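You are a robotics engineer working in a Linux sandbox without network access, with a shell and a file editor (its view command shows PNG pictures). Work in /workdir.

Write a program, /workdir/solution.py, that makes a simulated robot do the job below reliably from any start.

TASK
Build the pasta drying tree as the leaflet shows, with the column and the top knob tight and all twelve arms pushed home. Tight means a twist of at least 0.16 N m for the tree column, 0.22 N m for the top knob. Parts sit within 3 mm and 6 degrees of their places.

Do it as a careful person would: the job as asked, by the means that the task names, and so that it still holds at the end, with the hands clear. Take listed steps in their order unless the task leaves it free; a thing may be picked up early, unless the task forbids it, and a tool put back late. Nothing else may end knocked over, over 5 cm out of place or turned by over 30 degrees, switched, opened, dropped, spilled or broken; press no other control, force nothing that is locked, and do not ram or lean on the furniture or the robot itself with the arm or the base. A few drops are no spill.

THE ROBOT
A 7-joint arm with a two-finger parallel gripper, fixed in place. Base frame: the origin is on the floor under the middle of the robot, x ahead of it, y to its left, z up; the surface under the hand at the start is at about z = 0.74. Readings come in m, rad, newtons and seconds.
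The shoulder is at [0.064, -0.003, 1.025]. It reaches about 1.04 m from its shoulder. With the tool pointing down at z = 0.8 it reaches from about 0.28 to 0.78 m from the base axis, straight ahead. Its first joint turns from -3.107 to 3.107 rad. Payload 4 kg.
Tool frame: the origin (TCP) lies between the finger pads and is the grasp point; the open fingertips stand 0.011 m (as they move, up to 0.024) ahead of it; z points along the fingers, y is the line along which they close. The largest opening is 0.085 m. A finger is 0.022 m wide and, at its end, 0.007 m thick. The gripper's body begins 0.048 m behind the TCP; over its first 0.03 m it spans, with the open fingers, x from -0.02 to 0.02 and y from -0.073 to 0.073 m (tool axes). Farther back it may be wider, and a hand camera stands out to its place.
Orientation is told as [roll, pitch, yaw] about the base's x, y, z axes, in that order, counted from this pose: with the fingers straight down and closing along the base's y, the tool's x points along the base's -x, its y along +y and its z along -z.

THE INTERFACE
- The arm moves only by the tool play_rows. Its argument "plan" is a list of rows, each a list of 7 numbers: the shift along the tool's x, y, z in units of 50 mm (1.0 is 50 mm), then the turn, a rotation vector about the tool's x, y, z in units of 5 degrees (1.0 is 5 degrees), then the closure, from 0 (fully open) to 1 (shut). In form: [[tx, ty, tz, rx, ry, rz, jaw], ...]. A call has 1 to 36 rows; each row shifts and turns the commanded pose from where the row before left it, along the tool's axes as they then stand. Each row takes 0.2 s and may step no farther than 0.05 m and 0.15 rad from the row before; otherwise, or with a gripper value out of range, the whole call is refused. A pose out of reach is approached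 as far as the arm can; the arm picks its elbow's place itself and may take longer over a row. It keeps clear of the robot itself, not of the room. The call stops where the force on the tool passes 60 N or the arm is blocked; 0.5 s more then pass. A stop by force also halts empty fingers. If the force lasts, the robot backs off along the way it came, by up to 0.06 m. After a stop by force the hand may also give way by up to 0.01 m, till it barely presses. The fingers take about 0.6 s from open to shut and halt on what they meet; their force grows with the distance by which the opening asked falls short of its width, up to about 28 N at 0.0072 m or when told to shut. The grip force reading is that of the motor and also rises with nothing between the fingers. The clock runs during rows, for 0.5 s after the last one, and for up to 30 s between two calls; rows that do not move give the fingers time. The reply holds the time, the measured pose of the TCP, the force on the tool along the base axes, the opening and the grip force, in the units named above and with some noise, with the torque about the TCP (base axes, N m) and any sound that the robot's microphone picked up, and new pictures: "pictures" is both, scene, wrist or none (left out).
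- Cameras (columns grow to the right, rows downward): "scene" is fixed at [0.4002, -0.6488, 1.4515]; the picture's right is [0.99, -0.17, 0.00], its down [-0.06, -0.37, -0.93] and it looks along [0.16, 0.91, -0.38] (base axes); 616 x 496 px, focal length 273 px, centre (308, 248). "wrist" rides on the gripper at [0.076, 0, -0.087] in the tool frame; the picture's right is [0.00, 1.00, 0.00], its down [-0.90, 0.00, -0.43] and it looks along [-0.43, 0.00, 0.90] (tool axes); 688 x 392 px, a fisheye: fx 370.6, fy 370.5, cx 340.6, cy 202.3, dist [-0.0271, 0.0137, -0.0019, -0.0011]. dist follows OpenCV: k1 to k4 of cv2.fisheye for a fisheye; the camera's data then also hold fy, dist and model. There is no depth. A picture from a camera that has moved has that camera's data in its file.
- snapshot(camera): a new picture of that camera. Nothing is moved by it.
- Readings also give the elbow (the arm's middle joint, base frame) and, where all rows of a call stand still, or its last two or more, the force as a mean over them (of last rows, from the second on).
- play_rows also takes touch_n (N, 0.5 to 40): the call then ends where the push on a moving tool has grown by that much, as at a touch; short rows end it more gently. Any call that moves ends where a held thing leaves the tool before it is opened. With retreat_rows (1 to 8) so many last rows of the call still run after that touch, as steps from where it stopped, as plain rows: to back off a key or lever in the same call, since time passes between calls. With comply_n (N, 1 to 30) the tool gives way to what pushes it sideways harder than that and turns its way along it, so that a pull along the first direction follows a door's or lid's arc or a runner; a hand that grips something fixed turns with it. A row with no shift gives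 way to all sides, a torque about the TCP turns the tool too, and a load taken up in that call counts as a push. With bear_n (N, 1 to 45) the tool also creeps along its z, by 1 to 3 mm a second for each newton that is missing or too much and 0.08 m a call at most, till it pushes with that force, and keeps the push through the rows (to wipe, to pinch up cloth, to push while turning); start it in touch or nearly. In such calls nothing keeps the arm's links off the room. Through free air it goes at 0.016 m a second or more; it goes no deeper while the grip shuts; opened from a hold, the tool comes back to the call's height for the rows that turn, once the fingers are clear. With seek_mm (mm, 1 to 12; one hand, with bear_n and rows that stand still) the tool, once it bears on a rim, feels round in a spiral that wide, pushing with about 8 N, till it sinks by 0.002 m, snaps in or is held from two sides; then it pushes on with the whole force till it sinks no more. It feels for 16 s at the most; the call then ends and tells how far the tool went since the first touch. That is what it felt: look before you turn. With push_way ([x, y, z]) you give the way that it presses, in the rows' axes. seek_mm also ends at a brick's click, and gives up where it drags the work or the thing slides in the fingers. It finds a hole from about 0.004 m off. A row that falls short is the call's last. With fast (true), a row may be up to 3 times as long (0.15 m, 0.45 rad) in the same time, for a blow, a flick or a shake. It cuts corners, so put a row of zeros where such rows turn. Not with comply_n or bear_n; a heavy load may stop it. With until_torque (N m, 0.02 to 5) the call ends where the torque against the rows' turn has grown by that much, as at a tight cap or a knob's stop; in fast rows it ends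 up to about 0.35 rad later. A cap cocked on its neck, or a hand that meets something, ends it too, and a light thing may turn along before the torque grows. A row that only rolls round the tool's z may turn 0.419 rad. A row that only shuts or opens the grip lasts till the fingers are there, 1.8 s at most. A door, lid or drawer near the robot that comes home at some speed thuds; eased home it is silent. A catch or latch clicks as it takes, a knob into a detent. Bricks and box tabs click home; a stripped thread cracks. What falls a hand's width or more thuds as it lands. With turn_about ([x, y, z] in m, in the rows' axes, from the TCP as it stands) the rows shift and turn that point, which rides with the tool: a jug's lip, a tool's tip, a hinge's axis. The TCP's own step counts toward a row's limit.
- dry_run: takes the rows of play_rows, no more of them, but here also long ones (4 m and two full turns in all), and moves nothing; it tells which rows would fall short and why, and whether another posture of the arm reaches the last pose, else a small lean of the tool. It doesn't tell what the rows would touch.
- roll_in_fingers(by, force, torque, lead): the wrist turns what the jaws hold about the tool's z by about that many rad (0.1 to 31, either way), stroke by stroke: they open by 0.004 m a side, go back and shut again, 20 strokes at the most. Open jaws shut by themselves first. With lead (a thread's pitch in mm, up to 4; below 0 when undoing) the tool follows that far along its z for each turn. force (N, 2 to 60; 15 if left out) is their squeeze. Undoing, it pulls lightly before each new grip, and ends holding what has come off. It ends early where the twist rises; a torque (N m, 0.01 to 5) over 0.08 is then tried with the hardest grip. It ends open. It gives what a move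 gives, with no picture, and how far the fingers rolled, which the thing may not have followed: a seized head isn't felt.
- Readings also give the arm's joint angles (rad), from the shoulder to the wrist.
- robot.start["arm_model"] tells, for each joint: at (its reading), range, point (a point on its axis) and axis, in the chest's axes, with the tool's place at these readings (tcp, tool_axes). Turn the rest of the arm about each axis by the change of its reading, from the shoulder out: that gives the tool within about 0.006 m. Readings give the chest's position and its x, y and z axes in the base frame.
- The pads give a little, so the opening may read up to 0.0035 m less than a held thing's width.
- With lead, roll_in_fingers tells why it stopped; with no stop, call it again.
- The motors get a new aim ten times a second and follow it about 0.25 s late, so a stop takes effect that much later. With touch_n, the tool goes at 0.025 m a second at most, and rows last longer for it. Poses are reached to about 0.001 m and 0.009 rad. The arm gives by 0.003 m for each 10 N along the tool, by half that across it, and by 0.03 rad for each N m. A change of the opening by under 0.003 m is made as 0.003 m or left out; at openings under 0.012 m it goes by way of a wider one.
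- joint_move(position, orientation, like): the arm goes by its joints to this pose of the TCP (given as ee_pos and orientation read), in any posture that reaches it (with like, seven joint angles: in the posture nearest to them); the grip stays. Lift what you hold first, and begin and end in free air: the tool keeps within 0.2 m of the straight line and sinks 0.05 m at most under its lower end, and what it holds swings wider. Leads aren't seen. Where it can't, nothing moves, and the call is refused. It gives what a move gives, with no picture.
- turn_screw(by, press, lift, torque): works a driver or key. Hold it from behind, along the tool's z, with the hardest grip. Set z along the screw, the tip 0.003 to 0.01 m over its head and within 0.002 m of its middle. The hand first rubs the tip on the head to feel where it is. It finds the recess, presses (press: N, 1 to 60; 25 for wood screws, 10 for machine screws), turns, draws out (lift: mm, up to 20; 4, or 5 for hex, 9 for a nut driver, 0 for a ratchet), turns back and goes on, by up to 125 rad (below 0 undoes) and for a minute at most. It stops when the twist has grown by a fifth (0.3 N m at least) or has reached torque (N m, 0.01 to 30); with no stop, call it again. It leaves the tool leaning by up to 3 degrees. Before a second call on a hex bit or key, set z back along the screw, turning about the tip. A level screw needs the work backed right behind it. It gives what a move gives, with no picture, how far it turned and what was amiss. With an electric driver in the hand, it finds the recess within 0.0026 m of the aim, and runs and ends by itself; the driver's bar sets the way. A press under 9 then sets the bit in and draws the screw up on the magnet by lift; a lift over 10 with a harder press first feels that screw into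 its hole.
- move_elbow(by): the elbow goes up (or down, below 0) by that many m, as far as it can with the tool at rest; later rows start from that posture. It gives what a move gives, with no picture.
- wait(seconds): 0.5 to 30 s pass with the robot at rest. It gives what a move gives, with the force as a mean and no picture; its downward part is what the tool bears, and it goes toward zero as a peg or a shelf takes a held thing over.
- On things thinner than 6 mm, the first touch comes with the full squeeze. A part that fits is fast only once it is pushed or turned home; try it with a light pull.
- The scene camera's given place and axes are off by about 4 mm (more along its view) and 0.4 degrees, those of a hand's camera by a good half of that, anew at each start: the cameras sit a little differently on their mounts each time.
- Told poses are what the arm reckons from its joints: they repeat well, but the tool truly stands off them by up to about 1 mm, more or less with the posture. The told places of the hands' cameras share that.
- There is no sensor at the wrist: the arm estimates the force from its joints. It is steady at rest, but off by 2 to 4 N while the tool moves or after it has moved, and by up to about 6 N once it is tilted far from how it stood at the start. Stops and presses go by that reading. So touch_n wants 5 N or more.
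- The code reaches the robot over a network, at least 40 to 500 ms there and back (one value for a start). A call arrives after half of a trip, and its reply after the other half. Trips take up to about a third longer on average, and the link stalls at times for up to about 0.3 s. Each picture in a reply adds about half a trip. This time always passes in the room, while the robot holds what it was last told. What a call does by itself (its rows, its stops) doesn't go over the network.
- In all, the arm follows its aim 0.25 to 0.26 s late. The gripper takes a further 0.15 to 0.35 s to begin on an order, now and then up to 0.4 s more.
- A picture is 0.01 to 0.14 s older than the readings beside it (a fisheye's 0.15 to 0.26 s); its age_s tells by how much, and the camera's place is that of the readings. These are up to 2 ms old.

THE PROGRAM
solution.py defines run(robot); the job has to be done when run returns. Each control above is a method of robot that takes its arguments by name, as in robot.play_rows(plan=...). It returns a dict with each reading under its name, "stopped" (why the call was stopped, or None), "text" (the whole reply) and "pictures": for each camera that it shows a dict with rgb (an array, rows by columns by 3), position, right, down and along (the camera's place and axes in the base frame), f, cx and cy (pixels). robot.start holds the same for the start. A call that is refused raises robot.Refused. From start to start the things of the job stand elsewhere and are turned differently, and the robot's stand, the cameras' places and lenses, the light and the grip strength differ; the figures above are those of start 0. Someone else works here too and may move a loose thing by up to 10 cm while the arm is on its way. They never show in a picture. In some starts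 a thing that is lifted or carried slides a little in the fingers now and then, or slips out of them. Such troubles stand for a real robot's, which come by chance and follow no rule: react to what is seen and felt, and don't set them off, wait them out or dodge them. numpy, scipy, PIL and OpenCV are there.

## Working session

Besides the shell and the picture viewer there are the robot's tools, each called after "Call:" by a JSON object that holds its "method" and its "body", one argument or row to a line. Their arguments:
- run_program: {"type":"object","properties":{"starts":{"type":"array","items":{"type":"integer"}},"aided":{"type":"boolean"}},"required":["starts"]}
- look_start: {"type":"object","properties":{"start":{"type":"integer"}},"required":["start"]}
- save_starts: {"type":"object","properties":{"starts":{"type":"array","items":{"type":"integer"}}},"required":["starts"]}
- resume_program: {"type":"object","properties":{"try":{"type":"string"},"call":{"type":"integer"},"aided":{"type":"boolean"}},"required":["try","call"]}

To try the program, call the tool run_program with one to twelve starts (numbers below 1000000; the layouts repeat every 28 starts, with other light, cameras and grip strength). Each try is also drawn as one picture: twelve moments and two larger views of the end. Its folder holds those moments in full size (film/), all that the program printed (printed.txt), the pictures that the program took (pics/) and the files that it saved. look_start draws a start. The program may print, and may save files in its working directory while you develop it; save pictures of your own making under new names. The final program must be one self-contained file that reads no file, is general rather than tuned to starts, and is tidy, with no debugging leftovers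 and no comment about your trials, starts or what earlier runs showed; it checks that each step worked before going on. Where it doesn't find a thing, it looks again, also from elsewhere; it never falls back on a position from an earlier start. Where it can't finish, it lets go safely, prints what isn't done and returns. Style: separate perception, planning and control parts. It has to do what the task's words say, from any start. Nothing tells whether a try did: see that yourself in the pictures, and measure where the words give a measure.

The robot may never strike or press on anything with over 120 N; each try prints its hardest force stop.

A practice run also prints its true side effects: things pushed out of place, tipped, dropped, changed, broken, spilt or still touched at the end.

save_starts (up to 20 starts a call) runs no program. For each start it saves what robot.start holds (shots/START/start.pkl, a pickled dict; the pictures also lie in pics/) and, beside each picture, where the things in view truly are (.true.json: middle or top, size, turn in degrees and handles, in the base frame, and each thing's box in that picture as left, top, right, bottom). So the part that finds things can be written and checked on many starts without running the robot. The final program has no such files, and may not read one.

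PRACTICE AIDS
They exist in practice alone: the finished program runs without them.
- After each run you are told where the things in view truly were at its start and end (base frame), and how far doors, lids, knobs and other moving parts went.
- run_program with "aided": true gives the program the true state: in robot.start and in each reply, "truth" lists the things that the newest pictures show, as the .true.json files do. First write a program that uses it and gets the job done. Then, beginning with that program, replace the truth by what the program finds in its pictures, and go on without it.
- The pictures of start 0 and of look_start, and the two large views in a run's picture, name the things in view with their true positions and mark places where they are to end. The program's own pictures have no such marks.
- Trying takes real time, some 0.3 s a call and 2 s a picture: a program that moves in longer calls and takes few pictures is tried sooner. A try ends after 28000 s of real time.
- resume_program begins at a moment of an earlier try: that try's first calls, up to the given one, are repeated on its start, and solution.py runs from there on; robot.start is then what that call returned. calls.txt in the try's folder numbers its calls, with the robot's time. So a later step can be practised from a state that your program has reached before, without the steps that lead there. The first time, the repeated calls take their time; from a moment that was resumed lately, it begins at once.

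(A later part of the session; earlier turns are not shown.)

```bash
cd /workdir && cat src/00_head.py src/10_geometry.py src/20_views.py
```

```text
"""Builds the pasta drying tree of the leaflet.

Order of the leaflet: column on the marble base; three times a hub and a spacer, each hub
turned 30 degrees further anticlockwise; the top knob; four arms per hub, from the bottom up.

Parts of this file: dimensions, geometry, perception, planning, control, the job.
All lengths are in metres, angles in radians, and places in the robot's base frame.
"""
import contextlib
import copy
import functools
import itertools
from dataclasses import dataclass, field, replace

import cv2
import numpy as np
from scipy import ndimage
from scipy.spatial.transform import Rotation

# ======================================================================================
# Dimensions
# ======================================================================================


@dataclass(frozen=True)
class Kind:
    """A kind of part. All are round about their own z axis, which starts at their foot."""
    name: str
    colour: str
    profile: tuple          # (height, radius) along the outline of the coloured portion
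    blocks: tuple           # (from, to, radius) of the cylinders that enclose the whole part
    grip_width: float = 0.0
    reversible: bool = False

    @property
    def length(self):
        return self.blocks[-1][1]

    @property
    def radius(self):
        return max(block[2] for block in self.blocks)


BASE = Kind("base", "white", ((0.021, 0.085), (0.024, 0.082)), ((0, 0.024, 0.085), (0.024, 0.038, 0.005)))
COLUMN = Kind("column", "wood",
              ((0, 0.026), (0.008, 0.026), (0.022, 0.015), (0.108, 0.015), (0.116, 0.02), (0.12, 0.02)),
              ((0, 0.02, 0.026), (0.02, 0.11, 0.015), (0.11, 0.12, 0.02), (0.12, 0.28, 0.004)), 0.030)
ROD = Kind("rod", "usable", ((0, 0.004), (0.16, 0.004)), ((0, 0.16, 0.004),), 0.008)
HUB = Kind("hub", "brown", ((0, 0.028), (0.028, 0.028)), ((0, 0.028, 0.028),), 0.056, True)
SPACER = Kind("spacer", "wood", ((0, 0.014), (0.02, 0.014)), ((0, 0.02, 0.014),), 0.028, True)
KNOB = Kind("knob", "green",
            ((0, 0.012), (0.008, 0.012), (0.012, 0.0154), (0.018, 0.0175), (0.024, 0.0175), (0.030, 0.0154),
             (0.035, 0.011), (0.039, 0.003)), ((0, 0.039, 0.018),), 0.034)
ARM = Kind("arm", "wood", ((0, 0.0045), (0.0015, 0.006), (0.1585, 0.006), (0.16, 0.0045)),
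           ((0, 0.16, 0.006),), 0.012, True)

KIT = {COLUMN: 1, HUB: 3, SPACER: 3, KNOB: 1, ARM: 12}

TABLE_Z = 0.74
BASE_HEIGHT, STUD_HEIGHT, SHOULDER_HEIGHT = 0.024, 0.014, 0.12
HOLE_RADIUS, HOLE_BOTTOM = 0.0066, 0.010
KNOB_CENTRE, THREAD_PITCH, FREE_DROP = 0.021, 0.00125, 0.0085
HUB_STAGGER, ARM_DROOP = np.radians(30), np.radians(3.5)
COLUMN_TORQUE, KNOB_TORQUE = 0.16, 0.22
RACK_LENGTH, RACK_WIDTH, RACK_HEIGHT, RACK_FLOOR, RAIL_OFFSET = 0.26, 0.12, 0.022, 0.006, 0.052
LEAFLET_WIDTH, LEAFLET_HEIGHT, LEAFLET_LEAN = 0.42, 0.30, 0.33

MAX_OPENING, PAD_WIDTH = 0.0853, 0.022
CAMERA_PLACE = np.array([0.076, 0.0, -0.087])

UP = np.array([0.0, 0.0, 1.0])
TOOL_DOWN = np.diag([-1.0, 1.0, -1.0])
FELL_SHORT = "it fell short"


class Trouble(Exception):
    """A step did not work; the message says what was seen or felt."""


class NoWay(Trouble):
    """A pose cannot be reached."""


# ======================================================================================
# Geometry
# ======================================================================================

def unit(v):
    v = np.asarray(v, float)
    return v / np.maximum(np.linalg.norm(v, axis=-1, keepdims=True), 1e-12)


def dot(a, b):
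    return np.sum(a * b, axis=-1)


def ramp(x, low, high):
    """0 up to low and 1 from high on; high may be the smaller one."""
    return np.clip((x - low) / (high - low), 0, 1)


def wrap(angle, period=2 * np.pi):
    return (np.asarray(angle) + period / 2) % period - period / 2


def heading(angle):
    """Level unit vector(s) at this angle from the x axis."""
    angle = np.asarray(angle, float)
    return np.stack([np.cos(angle), np.sin(angle), np.zeros_like(angle)], -1)


def bearing(v):
    return np.arctan2(v[..., 1], v[..., 0])


def at_height(point, z):
    return np.array([point[0], point[1], z], float)


def level_distance(a, b):
    return np.hypot(a[..., 0] - b[..., 0], a[..., 1] - b[..., 1])


def about(axis, angle):
    """Rotation matrix, or stack of them, about the coordinate axis 0, 1 or 2."""
    angle = np.asarray(angle, float)
    i, j = (axis + 1) % 3, (axis + 2) % 3
    m = np.zeros(angle.shape + (3, 3))
    m[..., axis, axis] = 1.0
    m[..., i, i] = m[..., j, j] = np.cos(angle)
    m[..., j, i] = np.sin(angle)
    m[..., i, j] = -np.sin(angle)
    return m


def turn_matrix(rotvec):
    return Rotation.from_rotvec(rotvec).as_matrix()


def turn_vector(matrix):
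    return Rotation.from_matrix(matrix).as_rotvec()


def axes_along(direction):
    """Axes whose z is this direction and whose y is level."""
    return about(2, bearing(direction)) @ about(1, np.arccos(np.clip(unit(direction)[2], -1, 1)))


def tool_axes(camera_side, lean=0.0):
    """Axes of the downward tool with the hand camera towards the bearing camera_side.

    A positive lean moves the wrist to the camera's side.
    """
    return about(2, camera_side) @ about(1, lean) @ about(0, np.pi)


@dataclass
class Pose:
    """A place and axes (columns); both may be stacks."""
    p: np.ndarray
    R: np.ndarray

    def __matmul__(self, other):
        return Pose(self.p + (self.R @ other.p[..., None])[..., 0], self.R @ other.R)

    def __getitem__(self, index):
        return Pose(self.p[index], self.R[index])

    def inverse(self):
        back = np.swapaxes(self.R, -1, -2)
        return Pose(-(back @ self.p[..., None])[..., 0], back)

    @property
    def axis(self):
        return self.R[..., 2]

    def world(self, local):
        return self.p + np.asarray(local) @ self.R.T

    def local(self, point):
        return (np.asarray(point) - self.p) @ self.R

    def shifted(self, by):
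        return Pose(self.p + by, self.R)

    def advanced(self, distance):
        """Shifted along its own z."""
        return self.shifted(distance * self.axis)

    def turned(self, centre, rotvec):
        m = turn_matrix(rotvec)
        return Pose(centre + m @ (self.p - centre), m @ self.R)

    def towards(self, other, fraction):
        step = turn_vector(other.R @ self.R.T)
        return Pose(self.p + fraction * (other.p - self.p), turn_matrix(fraction * step) @ self.R)

    def gap(self, other):
        return (float(np.linalg.norm(other.p - self.p)),
                float(np.linalg.norm(turn_vector(other.R @ self.R.T))))


def upright(place, yaw=0.0):
    return Pose(np.asarray(place, float), about(2, yaw))


def spin(angle):
    """The pure turn(s) about z."""
    return Pose(np.zeros(np.shape(angle) + (3,)), about(2, angle))


def stack(poses):
    return Pose(np.array([s.p for s in poses]), np.array([s.R for s in poses]))


def holding(local, point, R):
    """The pose with axes R that brings its point local to point."""
    return Pose(np.asarray(point) - R @ np.asarray(local), R)


def cylinder_distance(local, low, high, radius):
    radial = np.hypot(local[..., 0], local[..., 1]) - radius
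    axial = np.abs(local[..., 2] - (low + high) / 2) - (high - low) / 2
    return np.hypot(np.maximum(radial, 0), np.maximum(axial, 0)) + np.minimum(np.maximum(radial, axial), 0)


@dataclass(eq=False)
class Part:
    """A part with the pose of its foot; support is the share of its outline that was seen."""
    kind: Kind
    pose: Pose
    support: float = 0.0

    @property
    def middle(self):
        return self.pose.advanced(self.kind.length / 2).p

    @property
    def standing(self):
        return self.pose.axis[2] > 0.9

    def reversed(self):
        return self.pose @ Pose(self.kind.length * UP, about(0, np.pi))

    def distance(self, pts):
        local = self.pose.local(pts)
        return np.min([cylinder_distance(local, *block) for block in self.kind.blocks], axis=0)

    def hulls(self):
        """Sets of points whose convex hulls enclose the part."""
        round_ = heading(np.linspace(0, 2 * np.pi, 12, endpoint=False))
        return [self.pose.world(np.vstack([(radius + 0.003) * round_ + z * UP for z in np.linspace(low, high, 4)]))
                for low, high, radius in self.kind.blocks]

    def spheres(self):
        """Rows of (x, y, z, radius) that enclose the part."""
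        rows = []
        for low, high, radius in self.kind.blocks:
            inset = min(radius, high - low) / 2
            heights = np.linspace(low + inset, high - inset, int((high - low) / max(radius, 0.008) / 1.5) + 1)
            rows += [(*self.pose.advanced(z).p, radius) for z in heights]
        return np.array(rows)


def stacked(parts):
    """One part with the outline of these parts, which stand one on the other."""
    foot = parts[0].pose.p
    profile = [(z + part.pose.p[2] - foot[2], radius) for part in parts for z, radius in part.kind.profile]
    profile = tuple((z + 1e-5 * i, radius) for i, (z, radius) in enumerate(profile))
    return Part(Kind("tree", "timber", profile, ((0, profile[-1][0], HUB.radius),)), upright(foot))


@dataclass(eq=False)
class Box:
    pose: Pose
    half: np.ndarray

    def distance(self, pts):
        d = np.abs(self.pose.local(pts)) - self.half
        return np.linalg.norm(np.maximum(d, 0), axis=-1) + np.minimum(d.max(-1), 0)

    def hulls(self):
        return [self.pose.world(self.half * list(itertools.product(np.linspace(-1, 1, 5), repeat=3)))]

    def covers(self, pts, margin=0.0):
        """Whether the points lie over or under this upright box, widened by the margin."""
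        return np.all(np.abs(self.pose.local(pts)[..., :2]) < self.half[:2] + margin, axis=-1)


@dataclass(eq=False)
class Wall:
    """Everything behind a plane."""
    point: np.ndarray
    normal: np.ndarray

    def distance(self, pts):
        return (pts - self.point) @ self.normal


def fingertip_reach(opening):
    """How far the fingertips stand ahead of the TCP; the fingers swing on 57.5 mm links."""
    return float(np.sqrt(0.0575 ** 2 - (opening / 2 - 0.0057) ** 2)) - 0.033


# ======================================================================================
# Perception: pictures and colours
# ======================================================================================

def tints(rgb):
    """Yellowness and redness as logarithms of channel ratios, and the brightness."""
    logs = np.log(rgb + 4.0)
    return logs[..., 1] - logs[..., 2], logs[..., 0] - logs[..., 1], rgb.mean(-1)


class HandCamera:
    """What holds for all pictures of the hand camera: its mounting error and its colour cast."""

    def __init__(self):
        self.mount = upright(np.zeros(3))
        self.table_tint = None

    def learn_tint(self, pictures):
        """Takes the colour of the table, the bluest large thing in view, as the reference."""
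        pixels = np.vstack([cv2.blur(p["rgb"], (3, 3))[::3, ::3].reshape(-1, 3) for p in pictures])
        yellow, red, light = tints(pixels[pixels.max(1) < 250].astype(np.float32))
        warmth = np.where(light > 85, yellow + red, np.nan)
        table = warmth < np.nanpercentile(warmth, 12) + 0.09
        self.table_tint = float(np.median(yellow[table])), float(np.median(red[table]))


class View:
    """A picture of the hand camera, with the maps of its colours."""

    def __init__(self, camera, picture, opening):
        self.camera, self.picture = camera, picture
        self.told = Pose(np.array(picture["position"], float),
                         np.array([picture[name] for name in ("right", "down", "along")], float).T)
        self.focal = picture["f"]
        self.rgb = cv2.GaussianBlur(picture["rgb"].astype(np.float32), (0, 0), 0.6)
        self.maps = self.classify()
        self.maps["usable"] = self.beside_fingers(opening)

    @property
    def pose(self):
        return self.told @ self.camera.mount

    def classify(self):
        yellow, red, light = tints(self.rgb)
        yellow, red = yellow - self.camera.table_tint[0], red - self.camera.table_tint[1]
        warm, green, shade = yellow + red, (yellow - red) / 2, ramp(light, 75, 45)
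        wood = ramp(yellow, 0.2, 0.3) * ramp(red, 0.52, 0.46) * ramp(red, 0.0, 0.08) * ramp(light, 40, 60)
        brown = ramp(red + 0.2 * shade, 0.38, 0.48) * ramp(yellow + 0.1 * shade, 0.18, 0.28) * ramp(light, 190, 160)
        return {
            "table": ramp(warm, 0.17, 0.11) * ramp(green, 0.055, 0.035) * ramp(light, 50, 70),
            "white": ramp(warm, 0.10, 0.16) * ramp(yellow, 0.30, 0.22) * ramp(light, 120, 160),
            "wood": wood,
            "lit wood": wood * light,
            "brown": brown,
            "timber": np.maximum(wood, brown),
            "green": ramp(red, -0.05, -0.13) * ramp(yellow, 0.08, 0.16),
            "light": light,
            "look": np.dstack([yellow, red, 0.35 * np.log(light + 20)]),
        }

    def beside_fingers(self, opening):
        """1 for the pixels that the fingers and their links do not hide."""
        mask = np.ones(self.rgb.shape[:2], np.float32)
        tip, inner = fingertip_reach(opening), opening / 2
        axes = about(1, -0.445) @ about(2, np.pi / 2)
        camera = Pose(CAMERA_PLACE, axes) @ self.camera.mount
        pad = (0.012, (-0.0015, 0.009), (0.001, -0.04))
        back = (0.012, (0.0, 0.015), (-0.017, -0.04))
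        joint = (0.02, (0.001, 0.017), (-0.037, -0.06))
        link = (0.02, (0.001, 0.033), (-0.047, -0.06))
        knuckle = (0.02, (0.001, 0.05), (-0.057, -0.066))
        for side, (depth, across, along) in itertools.product((-1, 1), (pad, back, joint, link, knuckle)):
            corners = np.array(list(itertools.product((-depth, 0, depth), across, along))) + (0, inner, tip)
            pixels = self.pixels(camera.local(corners * (1, side, 1)))
            cv2.fillConvexPoly(mask, cv2.convexHull(np.round(pixels).astype(np.int32)), 0.0)
        mask[[0, -1]] = mask[:, [0, -1]] = 0
        return mask

    def without(self, shapes):
        """This view with the pixels that the shapes take up marked as unusable."""
        other, mask = copy.copy(self), self.maps["usable"].copy()
        for points in itertools.chain(*(shape.hulls() for shape in shapes)):
            cv2.fillConvexPoly(mask, cv2.convexHull(np.round(self.project(points)).astype(np.int32)), 0.0)
        other.maps = {**self.maps, "usable": mask}
        return other

    def pixels(self, local):
        """Where points in the camera's axes show in the fisheye picture."""
        p = self.picture
        off = np.maximum(np.hypot(local[..., 0], local[..., 1]), 1e-9)
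        angle = np.minimum(np.arctan2(off, local[..., 2]), 1.4)
        scale = angle * np.polyval([*p["dist"][::-1], 1.0], angle ** 2) / off
        return np.stack([p["cx"] + p["f"] * scale * local[..., 0], p["cy"] + p["fy"] * scale * local[..., 1]], -1)

    def project(self, pts):
        return self.pixels(self.pose.local(pts)).astype(np.float32)

    def read(self, name, pixels):
        """A map's values at a two-dimensional array of pixels; 0 outside the picture."""
        return cv2.remap(self.maps[name], pixels, None, cv2.INTER_LINEAR)

    def shows(self, pts):
        return self.read("usable", self.project(np.reshape(pts, (1, -1, 3))))[0] > 0.99


# ======================================================================================
# Perception: fitting the outlines of parts
# ======================================================================================

def silhouette(kind, eye):
    """Points on the outline of a part seen from eye, and the outward directions; in its frame."""
    profile = np.array([(kind.profile[0][0], 0), *kind.profile, (kind.profile[-1][0], 0)])
    steps = np.diff(profile, axis=0)
    faces = unit(np.c_[steps[:, 0], -steps[:, 1]])
    round_ = heading(np.linspace(0, 2 * np.pi, max(28, int(kind.radius / 0.0007)), endpoint=False))
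    points, outward = [], []
    for (height, radius), before, after in zip(profile[1:-1], faces, faces[1:]):
        rim = radius * round_ + height * UP
        one, two = (face[0] * round_ + face[1] * UP for face in (before, after))
        across = unit(np.cross(np.cross(UP, round_), eye - rim))
        on_edge = dot(one, eye - rim) * dot(two, eye - rim) < 0
        points.append(rim[on_edge])
        outward.append((across * np.sign(dot(across, one + two))[:, None])[on_edge])
    for start, step, (out, up) in zip(profile[1:-2], steps[1:-1], faces[1:-1]):
        count = int(np.hypot(*step) / max(0.002, kind.length / 70))
        height, radius = (start + np.outer((np.arange(count) + 0.5) / max(count, 1), step)).T
        cosine = (radius - up / out * (eye[2] - height)) / max(np.hypot(eye[0], eye[1]), 1e-6)
        real = np.abs(cosine) < 1
        for side in (-1, 1):
            radial = heading(bearing(eye) + side * np.arccos(cosine[real]))
            points.append(radius[real, None] * radial + height[real, None] * UP)
            outward.append(out * radial + up * UP)
    points, outward = np.vstack(points), np.vstack(outward)
    free = ~ray_meets(kind, eye, points + 0.0007 * outward)
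    return points[free], outward[free]


def ray_meets(kind, eye, through):
    """Whether the rays from eye through these points meet the part; in its frame."""
    heights, radii = np.array(kind.profile).T
    ray = through - eye
    nearest = -(ray[:, :2] @ eye[:2]) / np.maximum(dot(ray[:, :2], ray[:, :2]), 1e-12)
    rise = np.where(np.abs(ray[:, 2:]) < 1e-9, 1e-9, ray[:, 2:])
    probes = eye + np.c_[nearest, (heights - eye[2]) / rise][..., None] * ray[:, None]
    within = np.abs(probes[..., 2] - (heights[0] + heights[-1]) / 2) <= np.ptp(heights) / 2 + 1e-6
    return np.any(within & (np.hypot(probes[..., 0], probes[..., 1]) < np.interp(probes[..., 2], heights, radii)), 1)


@dataclass
class Edges:
    """Outline points of a part in one view, and how many pixels further out an edge was found."""
    view: View
    points: np.ndarray
    outward: np.ndarray
    offset: np.ndarray
    strength: np.ndarray

    @property
    def pixel_size(self):
        return np.linalg.norm(self.points - self.view.pose.p, axis=1) / self.view.focal


def find_edges(part, view, window):
    """Looks for the part's edge within window of where its outline should be; None if out of view."""
    eye = view.pose.p
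    points, outward = silhouette(part.kind, part.pose.local(eye))
    points, outward = part.pose.world(points), outward @ part.pose.R.T
    shown = view.shows(points) if len(points) else []
    if np.sum(shown) < 8:
        return None
    points, outward = points[shown], outward[shown]
    size = np.linalg.norm(points - eye, axis=1) / view.focal
    reach = max(2.5, window / np.median(size))
    steps = np.arange(-np.ceil(reach) - 3, np.ceil(reach) + 3.1, 0.5)
    pixels = view.project(points[:, None] + steps[:, None] * (size[:, None] * outward)[:, None])
    look, own, usable = (view.read(name, pixels) for name in ("look", part.kind.colour, "usable"))
    change = np.linalg.norm(look[:, 7:-3] - look[:, 3:-7], axis=-1)
    inside = np.maximum(own[:, :-10], own[:, 2:-8])
    response = change * inside * (1 - 0.5 * own[:, 10:]) * (usable[:, :-10] * usable[:, 10:] > 0.99)
    steps = steps[5:-5]
    best = np.clip(np.argmax(response * np.exp(-0.6 * (steps / reach) ** 2), 1), 1, len(steps) - 2)
    rows, near = np.arange(len(points))[:, None], np.clip(best[:, None] + np.arange(-3, 4), 0, len(steps) - 1)
    peak = change[rows, near]
    peak = np.maximum(peak - 0.6 * peak.max(1, keepdims=True), 1e-9)
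    offset = dot(peak, steps[near]) / peak.sum(1)
    return Edges(view, points, outward, offset, ramp(response[rows[:, 0], best], 0.015, 0.06))


def support(part, views):
    """The share of the outline that lies on edges; for an arm, of each of its stretches as well."""
    found = [edges for view in views if (edges := find_edges(part, view, 0)) is not None]
    if not found:
        return 0.0
    hits = np.concatenate([e.strength * ramp(np.abs(e.offset) - 0.0004 / e.pixel_size, 1.6, 0.9) for e in found])
    if part.kind is not ARM:
        return float(hits.mean())
    stretch = np.digitize(part.pose.local(np.vstack([e.points for e in found]))[:, 2], (0.001, 0.03, 0.13, 0.159))
    worst = min(hits[stretch == i].mean() for i in np.unique(stretch))
    return float(min(hits.mean(), 0.25 + worst))


def freedom(shifts=(), turns=()):
    """The ways in which a fit may move a thing: columns of (shift, turn), each one deviation long."""
    return np.array([[*s, 0, 0, 0] for s in shifts] + [[0, 0, 0, *t] for t in turns], float).reshape(-1, 6).T


def sliding(deviation):
    return freedom(deviation * np.eye(3)[:2])


def floating(part, shift, tilt):
    return freedom(np.diag(np.broadcast_to(shift, 3)), np.broadcast_to(tilt, 2)[:, None] * part.pose.R.T[:2])


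class OutlineFit:
    """Moves parts, and on request the camera's mount, until their outlines lie on edges."""

    MOUNT_FREEDOM = freedom(np.diag((0.002, 0.002, 0.006)), 0.004 * np.eye(3))
    EDGE_NOISE, INDEPENDENT_POINTS = 0.5, 12

    def __init__(self, parts, freedoms, views, calibrate=False):
        self.parts, self.views, self.camera = parts, views, views[0].camera
        self.freedoms = list(freedoms) + [self.MOUNT_FREEDOM if calibrate else freedom()]
        ends = np.cumsum([0] + [f.shape[1] for f in self.freedoms])
        self.slots = [slice(a, b) for a, b in zip(ends, ends[1:])]
        self.moved = np.zeros(ends[-1] + len(parts))
        self.swell = ends[-1]

    def run(self, window):
        for scale in (1, 0.7, 0.4, 0.2, 0, 0):
            found = [(i, edges) for i, part in enumerate(self.parts) for view in self.views
                     if (edges := find_edges(part, view, scale * window)) is not None]
            if not found:
                break
            self.apply(self.solve(found, scale * window))
        for part in self.parts:
            part.support = support(part, self.views)

    def solve(self, found, window):
        """The robust least-squares step, in deviations, towards the edges."""
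        rows, offsets, weights, spreads = [], [], [], []
        for i, edges in found:
            eye, count = edges.view.pose, len(edges.points)
            slope = edges.outward / edges.pixel_size[:, None]
            row = np.zeros((count, len(self.moved)))
            row[:, self.slots[i]] = np.c_[slope, np.cross(edges.points - self.parts[i].middle, slope)] @ self.freedoms[i]
            row[:, self.slots[-1]] = -np.c_[slope @ eye.R, np.cross(edges.points - eye.p, slope) @ eye.R] @ self.freedoms[-1]
            row[:, self.swell + i] = self.EDGE_NOISE
            rows.append(row)
            offsets.append(edges.offset - self.EDGE_NOISE * self.moved[self.swell + i])
            weights.append(edges.strength * min(1, self.INDEPENDENT_POINTS / count) / self.EDGE_NOISE ** 2)
            spreads.append(np.maximum(0.8, 0.4 * window / edges.pixel_size))
        rows, offsets, weights, spreads = map(np.concatenate, (rows, offsets, weights, spreads))
        step = np.zeros(len(self.moved))
        for slack in (3, 2, 1, 1, 1):
            weighted = rows.T * (weights / (1 + ((offsets - rows @ step) / (slack * spreads)) ** 2) ** 2)
            step = np.linalg.solve(weighted @ rows + np.eye(len(step)), weighted @ offsets - self.moved)
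        return step

    def apply(self, step):
        self.moved += step
        twists = [f @ step[slot] for f, slot in zip(self.freedoms, self.slots)]
        for part, twist in zip(self.parts, twists):
            part.pose = part.pose.turned(part.middle, twist[3:]).shifted(twist[:3])
        self.camera.mount = self.camera.mount @ Pose(twists[-1][:3], turn_matrix(twists[-1][3:]))


def fitted(part, ways, views, window):
    """A copy of the part, fitted to the views."""
    part = replace(part)
    OutlineFit([part], [ways], views).run(window)
    return part


def hole_yaw(hub, views):
    """The turn about the hub's axis that brings its x onto a side hole, and the holes' contrast."""
    angles = np.radians(np.arange(360.0))
    around = np.linspace(0, 2 * np.pi, 16, endpoint=False)
    total, weight = np.zeros(360), np.zeros(360)
    for view in views:
        rings = []
        for radius in (0.75 * HOLE_RADIUS, 1.4 * HOLE_RADIUS):
            side = HUB.radius * heading(angles[:, None] + radius * np.cos(around) / HUB.radius)
            pixels = view.project(hub.pose.world(side + (HUB.length / 2 + radius * np.sin(around))[:, None] * UP))
            rings.append((np.log(view.read("light", pixels) + 6).mean(1), view.read("usable", pixels).min(1)))
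        facing = dot(heading(angles), unit(hub.pose.local(view.pose.p) - HUB.radius * heading(angles)))
        seen = ramp(facing, 0.15, 0.6) * (rings[0][1] * rings[1][1] > 0.99)
        total += seen * (rings[1][0] - rings[0][0])
        weight += seen
    contrast = total.reshape(4, 90).sum(0) / (weight.reshape(4, 90).sum(0) + 0.2)
    peak = np.maximum(contrast - 0.6 * contrast.max(), 0)
    return float(np.angle(peak @ np.exp(4j * angles[:90])) / 4), float(contrast.max())
```

```bash
cd /workdir && cat src/30_finding.py src/40_planning.py
```

```text
# ======================================================================================
# Perception: finding things on the table
# ======================================================================================

class TopView:
    """The colour maps of several views, laid on level grids over an upright box."""

    def __init__(self, views, area, cell):
        self.views, self.area, self.cell = views, area, cell
        xs, ys = (np.arange(-half, half, cell) for half in area.half[:2])
        self.places = area.pose.world(np.stack([*np.meshgrid(xs, ys), np.zeros((len(ys), len(xs)))], -1))
        self.lookups = {}

    def lookup(self, z):
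        """For each view: its pixel for each cell, whether it shows it, and from how far aside."""
        if z not in self.lookups:
            pts = np.dstack([self.places[..., :2], np.full(self.places.shape[:2], z)])
            self.lookups[z] = []
            for view in self.views:
                pixels, eye = view.project(pts), view.pose.p
                shown = view.read("usable", pixels) > 0.99
                self.lookups[z].append((pixels, shown, (level_distance(pts, eye) / (eye[2] - z)).astype(np.float32)))
        return self.lookups[z]

    def layer(self, name, z, spread=0.3):
        """A map at height z; a small spread prefers the views that look straight down."""
        total, weight = 0.0, 1e-9
        for view, (pixels, shown, aside) in zip(self.views, self.lookup(z)):
            share = shown * (aside < 1.8) / (1 + (aside / spread) ** 4)
            total, weight = total + share * view.read(name, pixels), weight + share
        return (total / weight).astype(np.float32)

    def cells(self, length):
        return max(1, int(round(length / self.cell)))

    def ring_mean(self, layer, inner, outer):
        steps = np.arange(-self.cells(outer), self.cells(outer) + 1) * self.cell
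        radius = np.hypot(*np.meshgrid(steps, steps))
        kernel = ((radius >= inner) & (radius <= outer)).astype(np.float32)
        return cv2.filter2D(layer, -1, kernel / kernel.sum())

    def box_mean(self, layer, length, width, along=0.0, across=0.0):
        """Means over boxes whose length runs along the rows, so far off each cell."""
        mean = cv2.blur(layer, (self.cells(length) | 1, self.cells(width) | 1))
        return np.roll(mean, (-round(across / self.cell), -round(along / self.cell)), (0, 1))

    def best_turn(self, layer, measure, turns):
        """For each cell the best score of measure over the turns, and the bearing of that turn."""
        size = layer.shape[::-1]
        best, best_turn = np.full(layer.shape, -9, np.float32), np.zeros(layer.shape)
        for turn in turns:
            canvas = np.abs(about(2, turn)[:2, :2]) @ size + self.cells(0.06)
            warp = cv2.getRotationMatrix2D((size[0] / 2, size[1] / 2), np.degrees(turn), 1)
            warp[:, 2] += (canvas - size) / 2
            score = measure(cv2.warpAffine(layer, warp, tuple(canvas.astype(int))))
            score = cv2.warpAffine(score, warp, size, flags=cv2.INTER_LINEAR | cv2.WARP_INVERSE_MAP)
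            best_turn[score > best] = turn
            best = np.maximum(best, score)
        return best, best_turn + bearing(self.area.pose.R[:, 0])

    def peaks(self, score, least, apart):
        """Cells of the local maxima, best first."""
        top = (score >= least) & (score == ndimage.maximum_filter(score, self.cells(2 * apart) | 1))
        chosen = []
        for cell in sorted(zip(*np.nonzero(top)), key=lambda c: -score[c]):
            if all(level_distance(self.places[cell], self.places[other]) > apart for other in chosen):
                chosen.append(cell)
        return chosen


def table_points(views, shoulder):
    """The places round the robot at which the views show bare table."""
    top = TopView(views, Box(upright(at_height(shoulder, TABLE_Z)), np.array([1.2, 1.2, 0])), 0.006)
    bare = ndimage.binary_opening(top.layer("table", TABLE_Z) > 0.5, iterations=2)
    return top.places[bare]


def find_table(views, shoulder):
    """The table top as a flat box whose x points away from the robot."""
    pts = table_points(views, shoulder) - at_height(shoulder, TABLE_Z)
    if len(pts) < 3000:
        raise Trouble("the table was not found")
    bins = np.arange(-1.5, 1.5, 0.006)

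    def counts(angle):
        return ndimage.gaussian_filter1d(np.histogram(pts @ heading(angle), bins)[0].astype(float), 1)

    angles = bearing(pts.mean(0)) + np.radians(np.arange(-45, 45, 0.5))
    yaw = max(angles, key=lambda angle: np.diff(counts(angle)).max())
    spans = [bins[:-1][c > 0.25 * c.max()][[0, -1]] + (0, 0.006) for c in (counts(yaw), counts(yaw + np.pi / 2))]
    frame = upright(at_height(shoulder, TABLE_Z), yaw)
    return Box(upright(frame.world([*np.mean(spans, 1), 0]), yaw), np.array([*np.ptp(spans, axis=1) / 2, 0]))


def find_leaflet(views, table):
    """The leaning board as a thin box whose x points away from its printed face, or None."""
    top = TopView(views, table, 0.004)

    def bottom_edge(white):
        behind = top.box_mean(white, 0.02, LEAFLET_WIDTH - 0.02, along=0.012)
        before = top.box_mean(white, 0.012, LEAFLET_WIDTH - 0.02, along=-0.008)
        beside = sum(top.box_mean(white, 0.012, 0.03, 0.008, side * (LEAFLET_WIDTH / 2 + 0.02)) for side in (-1, 1))
        return behind - before - 0.1 * beside

    score, yaw = top.best_turn(top.layer("white", TABLE_Z + 0.003), bottom_edge, np.radians(np.arange(-60, 61, 1.5)))
    for cell in top.peaks(score, 0.4, 0.2):
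        foot = Pose(top.places[cell], about(2, yaw[cell]) @ about(1, LEAFLET_LEAN))
        return Box(foot.advanced(LEAFLET_HEIGHT / 2), np.array([0.004, LEAFLET_WIDTH / 2 + 0.01, LEAFLET_HEIGHT / 2 + 0.005]))
    return None


def find_racks(views, table):
    """The footprints of the racks as flat boxes whose x runs along the rails."""
    top = TopView(views, table, 0.003)

    def filled(wood):
        sides = sum(top.box_mean(wood, RACK_LENGTH, 0.015, across=s * (RACK_WIDTH / 2 + 0.008)) for s in (-1, 1))
        ends = sum(top.box_mean(wood, 0.015, RACK_WIDTH, along=s * (RACK_LENGTH / 2 + 0.008)) for s in (-1, 1))
        return top.box_mean(wood, RACK_LENGTH, RACK_WIDTH) - 0.08 * (sides + ends)

    score, yaw = top.best_turn(top.layer("wood", TABLE_Z + 0.012), filled, np.radians(np.arange(0, 180, 1.5)))
    return [Box(upright(top.places[cell], yaw[cell]), np.array([RACK_LENGTH / 2, RACK_WIDTH / 2, 0]))
            for cell in top.peaks(score, 0.65, 0.14)]


class Finder:
    """Finds the parts that stand or lie on the table in some views."""

    def __init__(self, views, scene):
        self.views, self.scene = [view.without(scene.screens()) for view in views], scene
        self.top = TopView(self.views, Box(scene.table.pose, scene.table.half + 0.04), 0.002)
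        self.on_table = scene.table.covers(self.top.places)
        self.off_racks = np.ones_like(self.on_table)
        for rack in scene.racks:
            self.off_racks &= ~rack.covers(self.top.places, 0.005)

    def near_views(self, point):
        """The few views that show the point from nearest by."""
        showing = [view for view in self.views if view.shows(point)[0]]
        return sorted(showing, key=lambda view: np.linalg.norm(view.pose.p - point))[:3]

    def confirmed(self, guesses, ways, least):
        """The guesses that fit edges, best first, without those that lie over or under a better one."""
        parts = [fitted(guess, ways(guess), views, 0.006) for guess in guesses
                 if (views := self.near_views(guess.middle))]
        kept = []
        for part in sorted(parts, key=lambda p: -p.support):
            core = part.pose.world(np.outer(np.linspace(0.2, 0.8, 5) * part.kind.length, UP))
            gaps = [np.median(k.distance(np.c_[core[:, :2], np.full(5, k.middle[2])])) for k in kept]
            if part.support >= least and min(gaps, default=1) > 0.003:
                kept.append(part)
        return kept

    def standing(self, kind, least=0.6):
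        top = self.top
        if kind is COLUMN:
            wood = np.mean([top.layer("wood", TABLE_Z + z, 1.5) for z in (0.01, 0.06, 0.11)], 0)
            score = top.ring_mean(wood, 0, 0.012) * self.off_racks - 0.3 * top.ring_mean(wood, 0.035, 0.05)
        else:
            layer = top.layer(kind.colour, TABLE_Z + 0.7 * kind.profile[-1][0])
            score = top.ring_mean(layer, 0.006, 0.9 * kind.radius) - top.ring_mean(layer, kind.radius + 0.005, kind.radius + 0.011)
        cells = top.peaks(score * self.on_table, 0.45, kind.radius)[:8]
        guesses = [Part(kind, upright(at_height(top.places[cell], TABLE_Z))) for cell in cells]
        return self.confirmed(guesses, lambda _: sliding(0.006), least)

    def arms(self):
        top, guesses = self.top, []

        def bar(lit):
            centre = top.box_mean(lit, 0.006, 0.006)
            flanks = np.maximum(np.roll(lit, top.cells(0.008), 0), np.roll(lit, -top.cells(0.008), 0))
            ridge = ramp((centre - top.box_mean(flanks, 0.006, 0.002)) / (centre + 30), 0.0, 0.14).astype(np.float32)
            beyond = sum(top.box_mean(ridge, 0.01, 0.002, along=s * (ARM.length / 2 + 0.008)) for s in (-1, 1))
            return top.box_mean(ridge, ARM.length - 0.004, 0.002) - 0.08 * beyond

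        for height, where in ((ARM.radius, self.on_table), (RACK_HEIGHT, ~self.off_racks)):
            score, yaw = top.best_turn(top.layer("lit wood", TABLE_Z + height), bar, np.radians(np.arange(0, 180, 3)))
            for cell in top.peaks(score * where, 0.45, 0.009)[:40]:
                guesses += self.resting(top.places[cell], yaw[cell])
        arms = self.confirmed([arm for arm in guesses if not self.is_rail(arm)],
                              lambda arm: floating(arm, (0.006, 0.006, 0.003), 0.04), 0.4)
        return [arm for arm in arms if not self.is_rail(arm) and arm.middle[2] > TABLE_Z]

    def resting(self, middle, yaw):
        """Guesses of how an arm seen at this place rests: on the table, on a rack, or across its edge."""
        ends = middle + np.outer((-1, 1), ARM.length / 2 * heading(yaw))
        spots = np.linspace(*ends, 9)
        raised = np.any([rack.covers(spots, 0.008) for rack in self.scene.racks] + [self.scene.on_base(spots)], 0)
        low, plate, high = ARM.radius, ARM.radius + RACK_FLOOR, RACK_HEIGHT
        heights = [(low, low)]
        if raised[:4].any() and raised[5:].any():
            heights = [(high, high), (plate, plate), (plate, high + 0.006), (high + 0.006, plate)]
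        elif raised.any():
            heights += [(low, h)[::1 if raised[5:].any() else -1] for h in (plate, high + 0.004, high + 0.016)]
        pairs = [ends * (1, 1, 0) + np.outer(TABLE_Z + np.array(pair), UP) for pair in heights]
        return [Part(ARM, Pose(one, axes_along(other - one))) for one, other in pairs]

    def is_rail(self, arm):
        for rack in self.scene.racks:
            ends = rack.pose.local([arm.pose.p, arm.reversed().p])
            if np.all(np.abs(np.abs(ends[:, 1]) - RAIL_OFFSET) < 0.01) and ends[0, 1] * ends[1, 1] > 0 \
                    and abs(ends[:, 0].mean()) < RACK_LENGTH / 2 + 0.02:
                return True
        return False


@dataclass
class Scene:
    """All that is known about the room: the fixed things, the tree so far and the loose parts."""
    shoulder: np.ndarray
    table: Box
    leaflet: Box
    racks: list
    base: Part = None
    mounted: list = field(default_factory=list)
    loose: list = field(default_factory=list)

    def of_kind(self, kind):
        return [part for part in self.loose if part.kind is kind]

    def built(self, *kinds):
        return [part for part in self.mounted if part.kind in kinds]

    def on_base(self, pts):
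        return level_distance(pts, self.base.pose.p) < BASE.radius if self.base else np.zeros(len(pts), bool)

    def on_axis(self, z):
        return at_height(self.base.pose.p, z)

    def move_tree(self, shift, turn=0.0):
        centre = self.base.pose.p
        for part in [self.base] + self.mounted:
            part.pose = part.pose.turned(centre, turn * UP).shifted(at_height(shift, 0))

    def screens(self):
        """The tall things, which hide the table behind them."""
        return self.mounted + ([self.leaflet] if self.leaflet else [])

    def grounds(self):
        """What parts lie on; fingers may come very near to it."""
        floors = [Box(rack.pose, rack.half + RACK_FLOOR * UP) for rack in self.racks]
        return [Wall(TABLE_Z * UP, UP)] + floors

    def fixtures(self):
        """The robot's body, the leaflet, and the walls that may stand past the table's ends and far edge."""
        pose, half = self.table.pose, self.table.half
        walls = [Wall(pose.world(half * way), -pose.R @ way) for way in np.array([(1, 0, 0), (0, 1, 0), (0, -1, 0)])]
        robot = Box(upright(at_height(self.shoulder, TABLE_Z)), np.array([0.05, 0.05, 0.34]))
        return walls + [robot] + ([self.leaflet] if self.leaflet else [])

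    def uprights(self, *without):
        """All obstacles but the grounds and the parts named."""
        rails = [Box(rack.pose @ upright((0, side * RAIL_OFFSET, 0)), np.array([RACK_LENGTH / 2, 0.007, RACK_HEIGHT]))
                 for rack in self.racks for side in (-1, 1)]
        parts = [part for part in [self.base] + self.mounted + self.loose if part and part not in without]
        return self.fixtures() + rails + parts

    def obstacles(self, *without):
        return self.grounds() + self.uprights(*without)


# ======================================================================================
# Planning: kinematics, clearances, paths
# ======================================================================================

def finger_spheres(opening):
    """Rows of (x, y, z, radius) in the tool frame that fill the two finger pads."""
    tip, inner = fingertip_reach(opening), opening / 2
    one = [(x, inner + 0.0035, tip - s, 0.0035)
           for s in (0.0035, 0.010, 0.017, 0.024, 0.031) for x in (-0.0078, 0.0, 0.0078)]
    one += [(x, inner + 0.008, tip - s, 0.005) for s in (0.020, 0.030) for x in (-0.005, 0.005)]
    return np.array(one + [(x, -y, z, r) for x, y, z, r in one])


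def body_spheres(opening):
    """The same for the finger links, the gripper's body, the cameras and the wrist."""
    tip, inner = fingertip_reach(opening), opening / 2
    one = [(x, inner + 0.008, tip - 0.045, 0.009) for x in (-0.011, 0.011)]
    one += [(x, inner + 0.023, tip - 0.051, 0.009) for x in (-0.006, 0.006)]
    one += [(0, 0.027, -0.066, 0.02), (0, 0.044 + inner / 4, -0.066, 0.02), (0.06, 0.025, -0.14, 0.025)]
    middle = [(0, 0, -0.068, 0.02), (-0.044, 0, -0.088, 0.016), (-0.044, 0, -0.106, 0.016),
              (0.080, 0, -0.094, 0.024), (0.05, 0, -0.11, 0.014), (0, 0, -0.31, 0.055)]
    middle += [(0, 0, -z, 0.04) for z in (0.115, 0.145, 0.18, 0.22, 0.26)]
    return np.array(one + [(x, -y, z, r) for x, y, z, r in one] + middle)


def hand_spheres(opening):
    return np.vstack([finger_spheres(opening), body_spheres(opening)])


def carried(poses, spheres):
    return poses.p[..., None, :] + spheres[:, :3] @ np.swapaxes(poses.R, -1, -2)


def clearance(pts, radii, obstacles):
    """For each set of spheres the smallest gap to the obstacles; gaps over 5 cm are not told apart."""
    gap = np.full(len(pts), 0.05)
    centres = pts.mean(1)
    spans = (np.linalg.norm(pts - centres[:, None], axis=-1) + radii).max(1)
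    for shape in obstacles:
        near = shape.distance(centres) - spans < gap
        if near.any():
            gap[near] = np.minimum(gap[near], (shape.distance(pts[near]) - radii).min(-1))
    return gap


class Kinematics:
    """The arm with its elbow up: a posture is joints 1, 2, 4, 5, 6 and 7."""

    LOW = np.array([-2.9, -0.6, 0.16, -2.4, 0.35, -2.95])
    HIGH = np.array([2.9, 1.7, 2.47, 2.4, 2.0, 2.95])
    LINK_RADIUS = 0.055

    def __init__(self, start):
        model = start["arm_model"]
        point = np.array(model["point"])
        chest, axes = np.array(start["chest position"]), np.array(start["chest axes"])
        self.shoulder = chest + np.array([point[0, 0], point[0, 1], point[1, 2]]) @ axes
        self.upper = np.linalg.norm(point[3] - point[1])
        self.fore = np.linalg.norm(point[5] - point[3])
        self.hand = np.linalg.norm(np.array(model["tcp"]) - point[5])

    def inverse(self, poses):
        d = poses.p - self.hand * poses.R[..., 2] - self.shoulder
        out = np.hypot(d[..., 0], d[..., 1])
        bend = (out ** 2 + d[..., 2] ** 2 - self.upper ** 2 - self.fore ** 2) / (2 * self.upper * self.fore)
        q1, q4 = bearing(d), np.arccos(np.clip(bend, -1, 1))
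        q2 = np.arctan2(out, d[..., 2]) - np.arctan2(self.fore * np.sin(q4), self.upper + self.fore * np.cos(q4))
        m = np.swapaxes(about(2, q1) @ about(1, q2 + q4), -1, -2) @ poses.R @ about(2, np.pi)
        q5 = -np.arctan2(m[..., 1, 2], m[..., 0, 2])
        q6 = np.arccos(np.clip(m[..., 2, 2], -1, 1))
        q7 = -np.arctan2(m[..., 2, 1], -m[..., 2, 0])
        return np.stack([q1, q2, q4, q5, q6, q7], -1)

    def forward(self, q):
        """Elbow, wrist and tool pose."""
        upper = about(2, q[..., 0]) @ about(1, q[..., 1])
        fore = upper @ about(1, q[..., 2])
        R = fore @ about(2, -q[..., 3]) @ about(1, q[..., 4]) @ about(2, np.pi - q[..., 5])
        elbow = self.shoulder + self.upper * upper[..., 2]
        wrist = elbow + self.fore * fore[..., 2]
        return elbow, wrist, Pose(wrist + self.hand * R[..., 2], R)

    def margin(self, q):
        """How far the posture is from the nearest end of a joint's working range."""
        return np.minimum(q - self.LOW, self.HIGH - q).min(-1)

    def link_clearance(self, q, obstacles):
        elbow, wrist, _ = self.forward(q)
        pts = [elbow + t * (wrist - elbow) for t in (0, 0.17, 0.33, 0.5, 0.67, 0.83)]
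        pts += [elbow + t * (self.shoulder - elbow) for t in (0.15, 0.3, 0.45)]
        return clearance(np.stack(pts, -2), self.LINK_RADIUS, obstacles)

    def gaps(self, q, spheres, obstacles):
        """The least room between the arm with these spheres on its tool, the obstacles and itself."""
        elbow, _, poses = self.forward(q)
        pts, upper = carried(poses, spheres), (elbow - self.shoulder)[:, None]
        along = np.clip(dot(pts - self.shoulder, upper) / self.upper ** 2, 0, 1)
        own = np.linalg.norm(pts - self.shoulder - along[..., None] * upper, axis=-1) - spheres[:, 3] - self.LINK_RADIUS
        return np.min([own.min(1), clearance(pts, spheres[:, 3], obstacles), self.link_clearance(q, obstacles)], 0)

    def bearing_of(self, point):
        return bearing(np.asarray(point) - self.shoulder)

    def range_of(self, point):
        return level_distance(point, self.shoulder)


class PathPlanner:
    """Finds paths that are straight in joint space between a few raised or drawn-in postures."""

    MARGIN = 0.02

    def __init__(self, kinematics):
        self.kin = kinematics

    def plan(self, q_from, q_to, spheres, obstacles):
        """A dense stack of tool poses from one posture to the other, or None."""
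        ends = self.kin.gaps(np.array([q_from, q_to]), spheres, obstacles)
        for corners in sorted(self.routes(q_from, q_to), key=self.duration):
            q = self.sample(corners, 0.04)
            poses = self.kin.forward(q)[2]
            need = np.full(len(q), self.MARGIN)
            for end, index in zip(ends, (0, -1)):
                travel = np.linalg.norm(poses.p - poses.p[index], axis=1)
                need = np.minimum(need, end - 0.001 + 0.2 * travel)
            if np.all(self.kin.gaps(q, spheres, obstacles) >= need):
                return [self.kin.forward(self.sample(corners[i:i + 2], 0.01))[2]
                        for i in range(len(corners) - 1)]
        return None

    def routes(self, q_from, q_to):
        yield np.array([q_from, q_to])
        for fractions in ((0.5,), (0.0,), (1.0,), (0.25, 0.75), (0.0, 1.0)):
            line = np.array([q_from + t * (q_to - q_from) for t in fractions])
            for rise, inward, upright in itertools.product(
                    (0.03, 0.08, 0.15, 0.23, 0.32, 0.42), (0.0, 0.08, 0.17, 0.28, -0.08), (False, True)):
                via = self.displaced(line, rise, inward, upright)
                if via is not None:
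                    yield np.vstack([q_from, via, q_to])

    def displaced(self, q, rise, inward, upright):
        """The postures with the tool higher, nearer to the robot and perhaps upright."""
        poses = self.kin.forward(q)[2]
        R = poses.R
        if upright:
            R = turn_matrix(unit(np.cross(R[..., 2], -UP)) * np.arccos(np.clip(-R[:, 2:, 2], -1, 1))) @ R
        via = self.kin.inverse(Pose(poses.p + rise * UP - inward * heading(q[:, 0]), R))
        via[:, 5] = np.clip(q[:, 5] + wrap(via[:, 5] - q[:, 5]), self.kin.LOW[5], self.kin.HIGH[5])
        return via if np.all(self.kin.margin(via) >= 0) else None

    @staticmethod
    def duration(corners):
        steps = np.abs(np.diff(corners, axis=0)) * [1.6, 1.6, 1.2, 1.0, 1.0, 1.0]
        return float(np.linalg.norm(steps, axis=1).sum()) + 0.15 * len(steps)

    @staticmethod
    def sample(corners, step):
        parts = [np.linspace(a, b, int(np.abs(b - a).max() / step) + 2) for a, b in zip(corners, corners[1:])]
        return np.vstack(parts)
```

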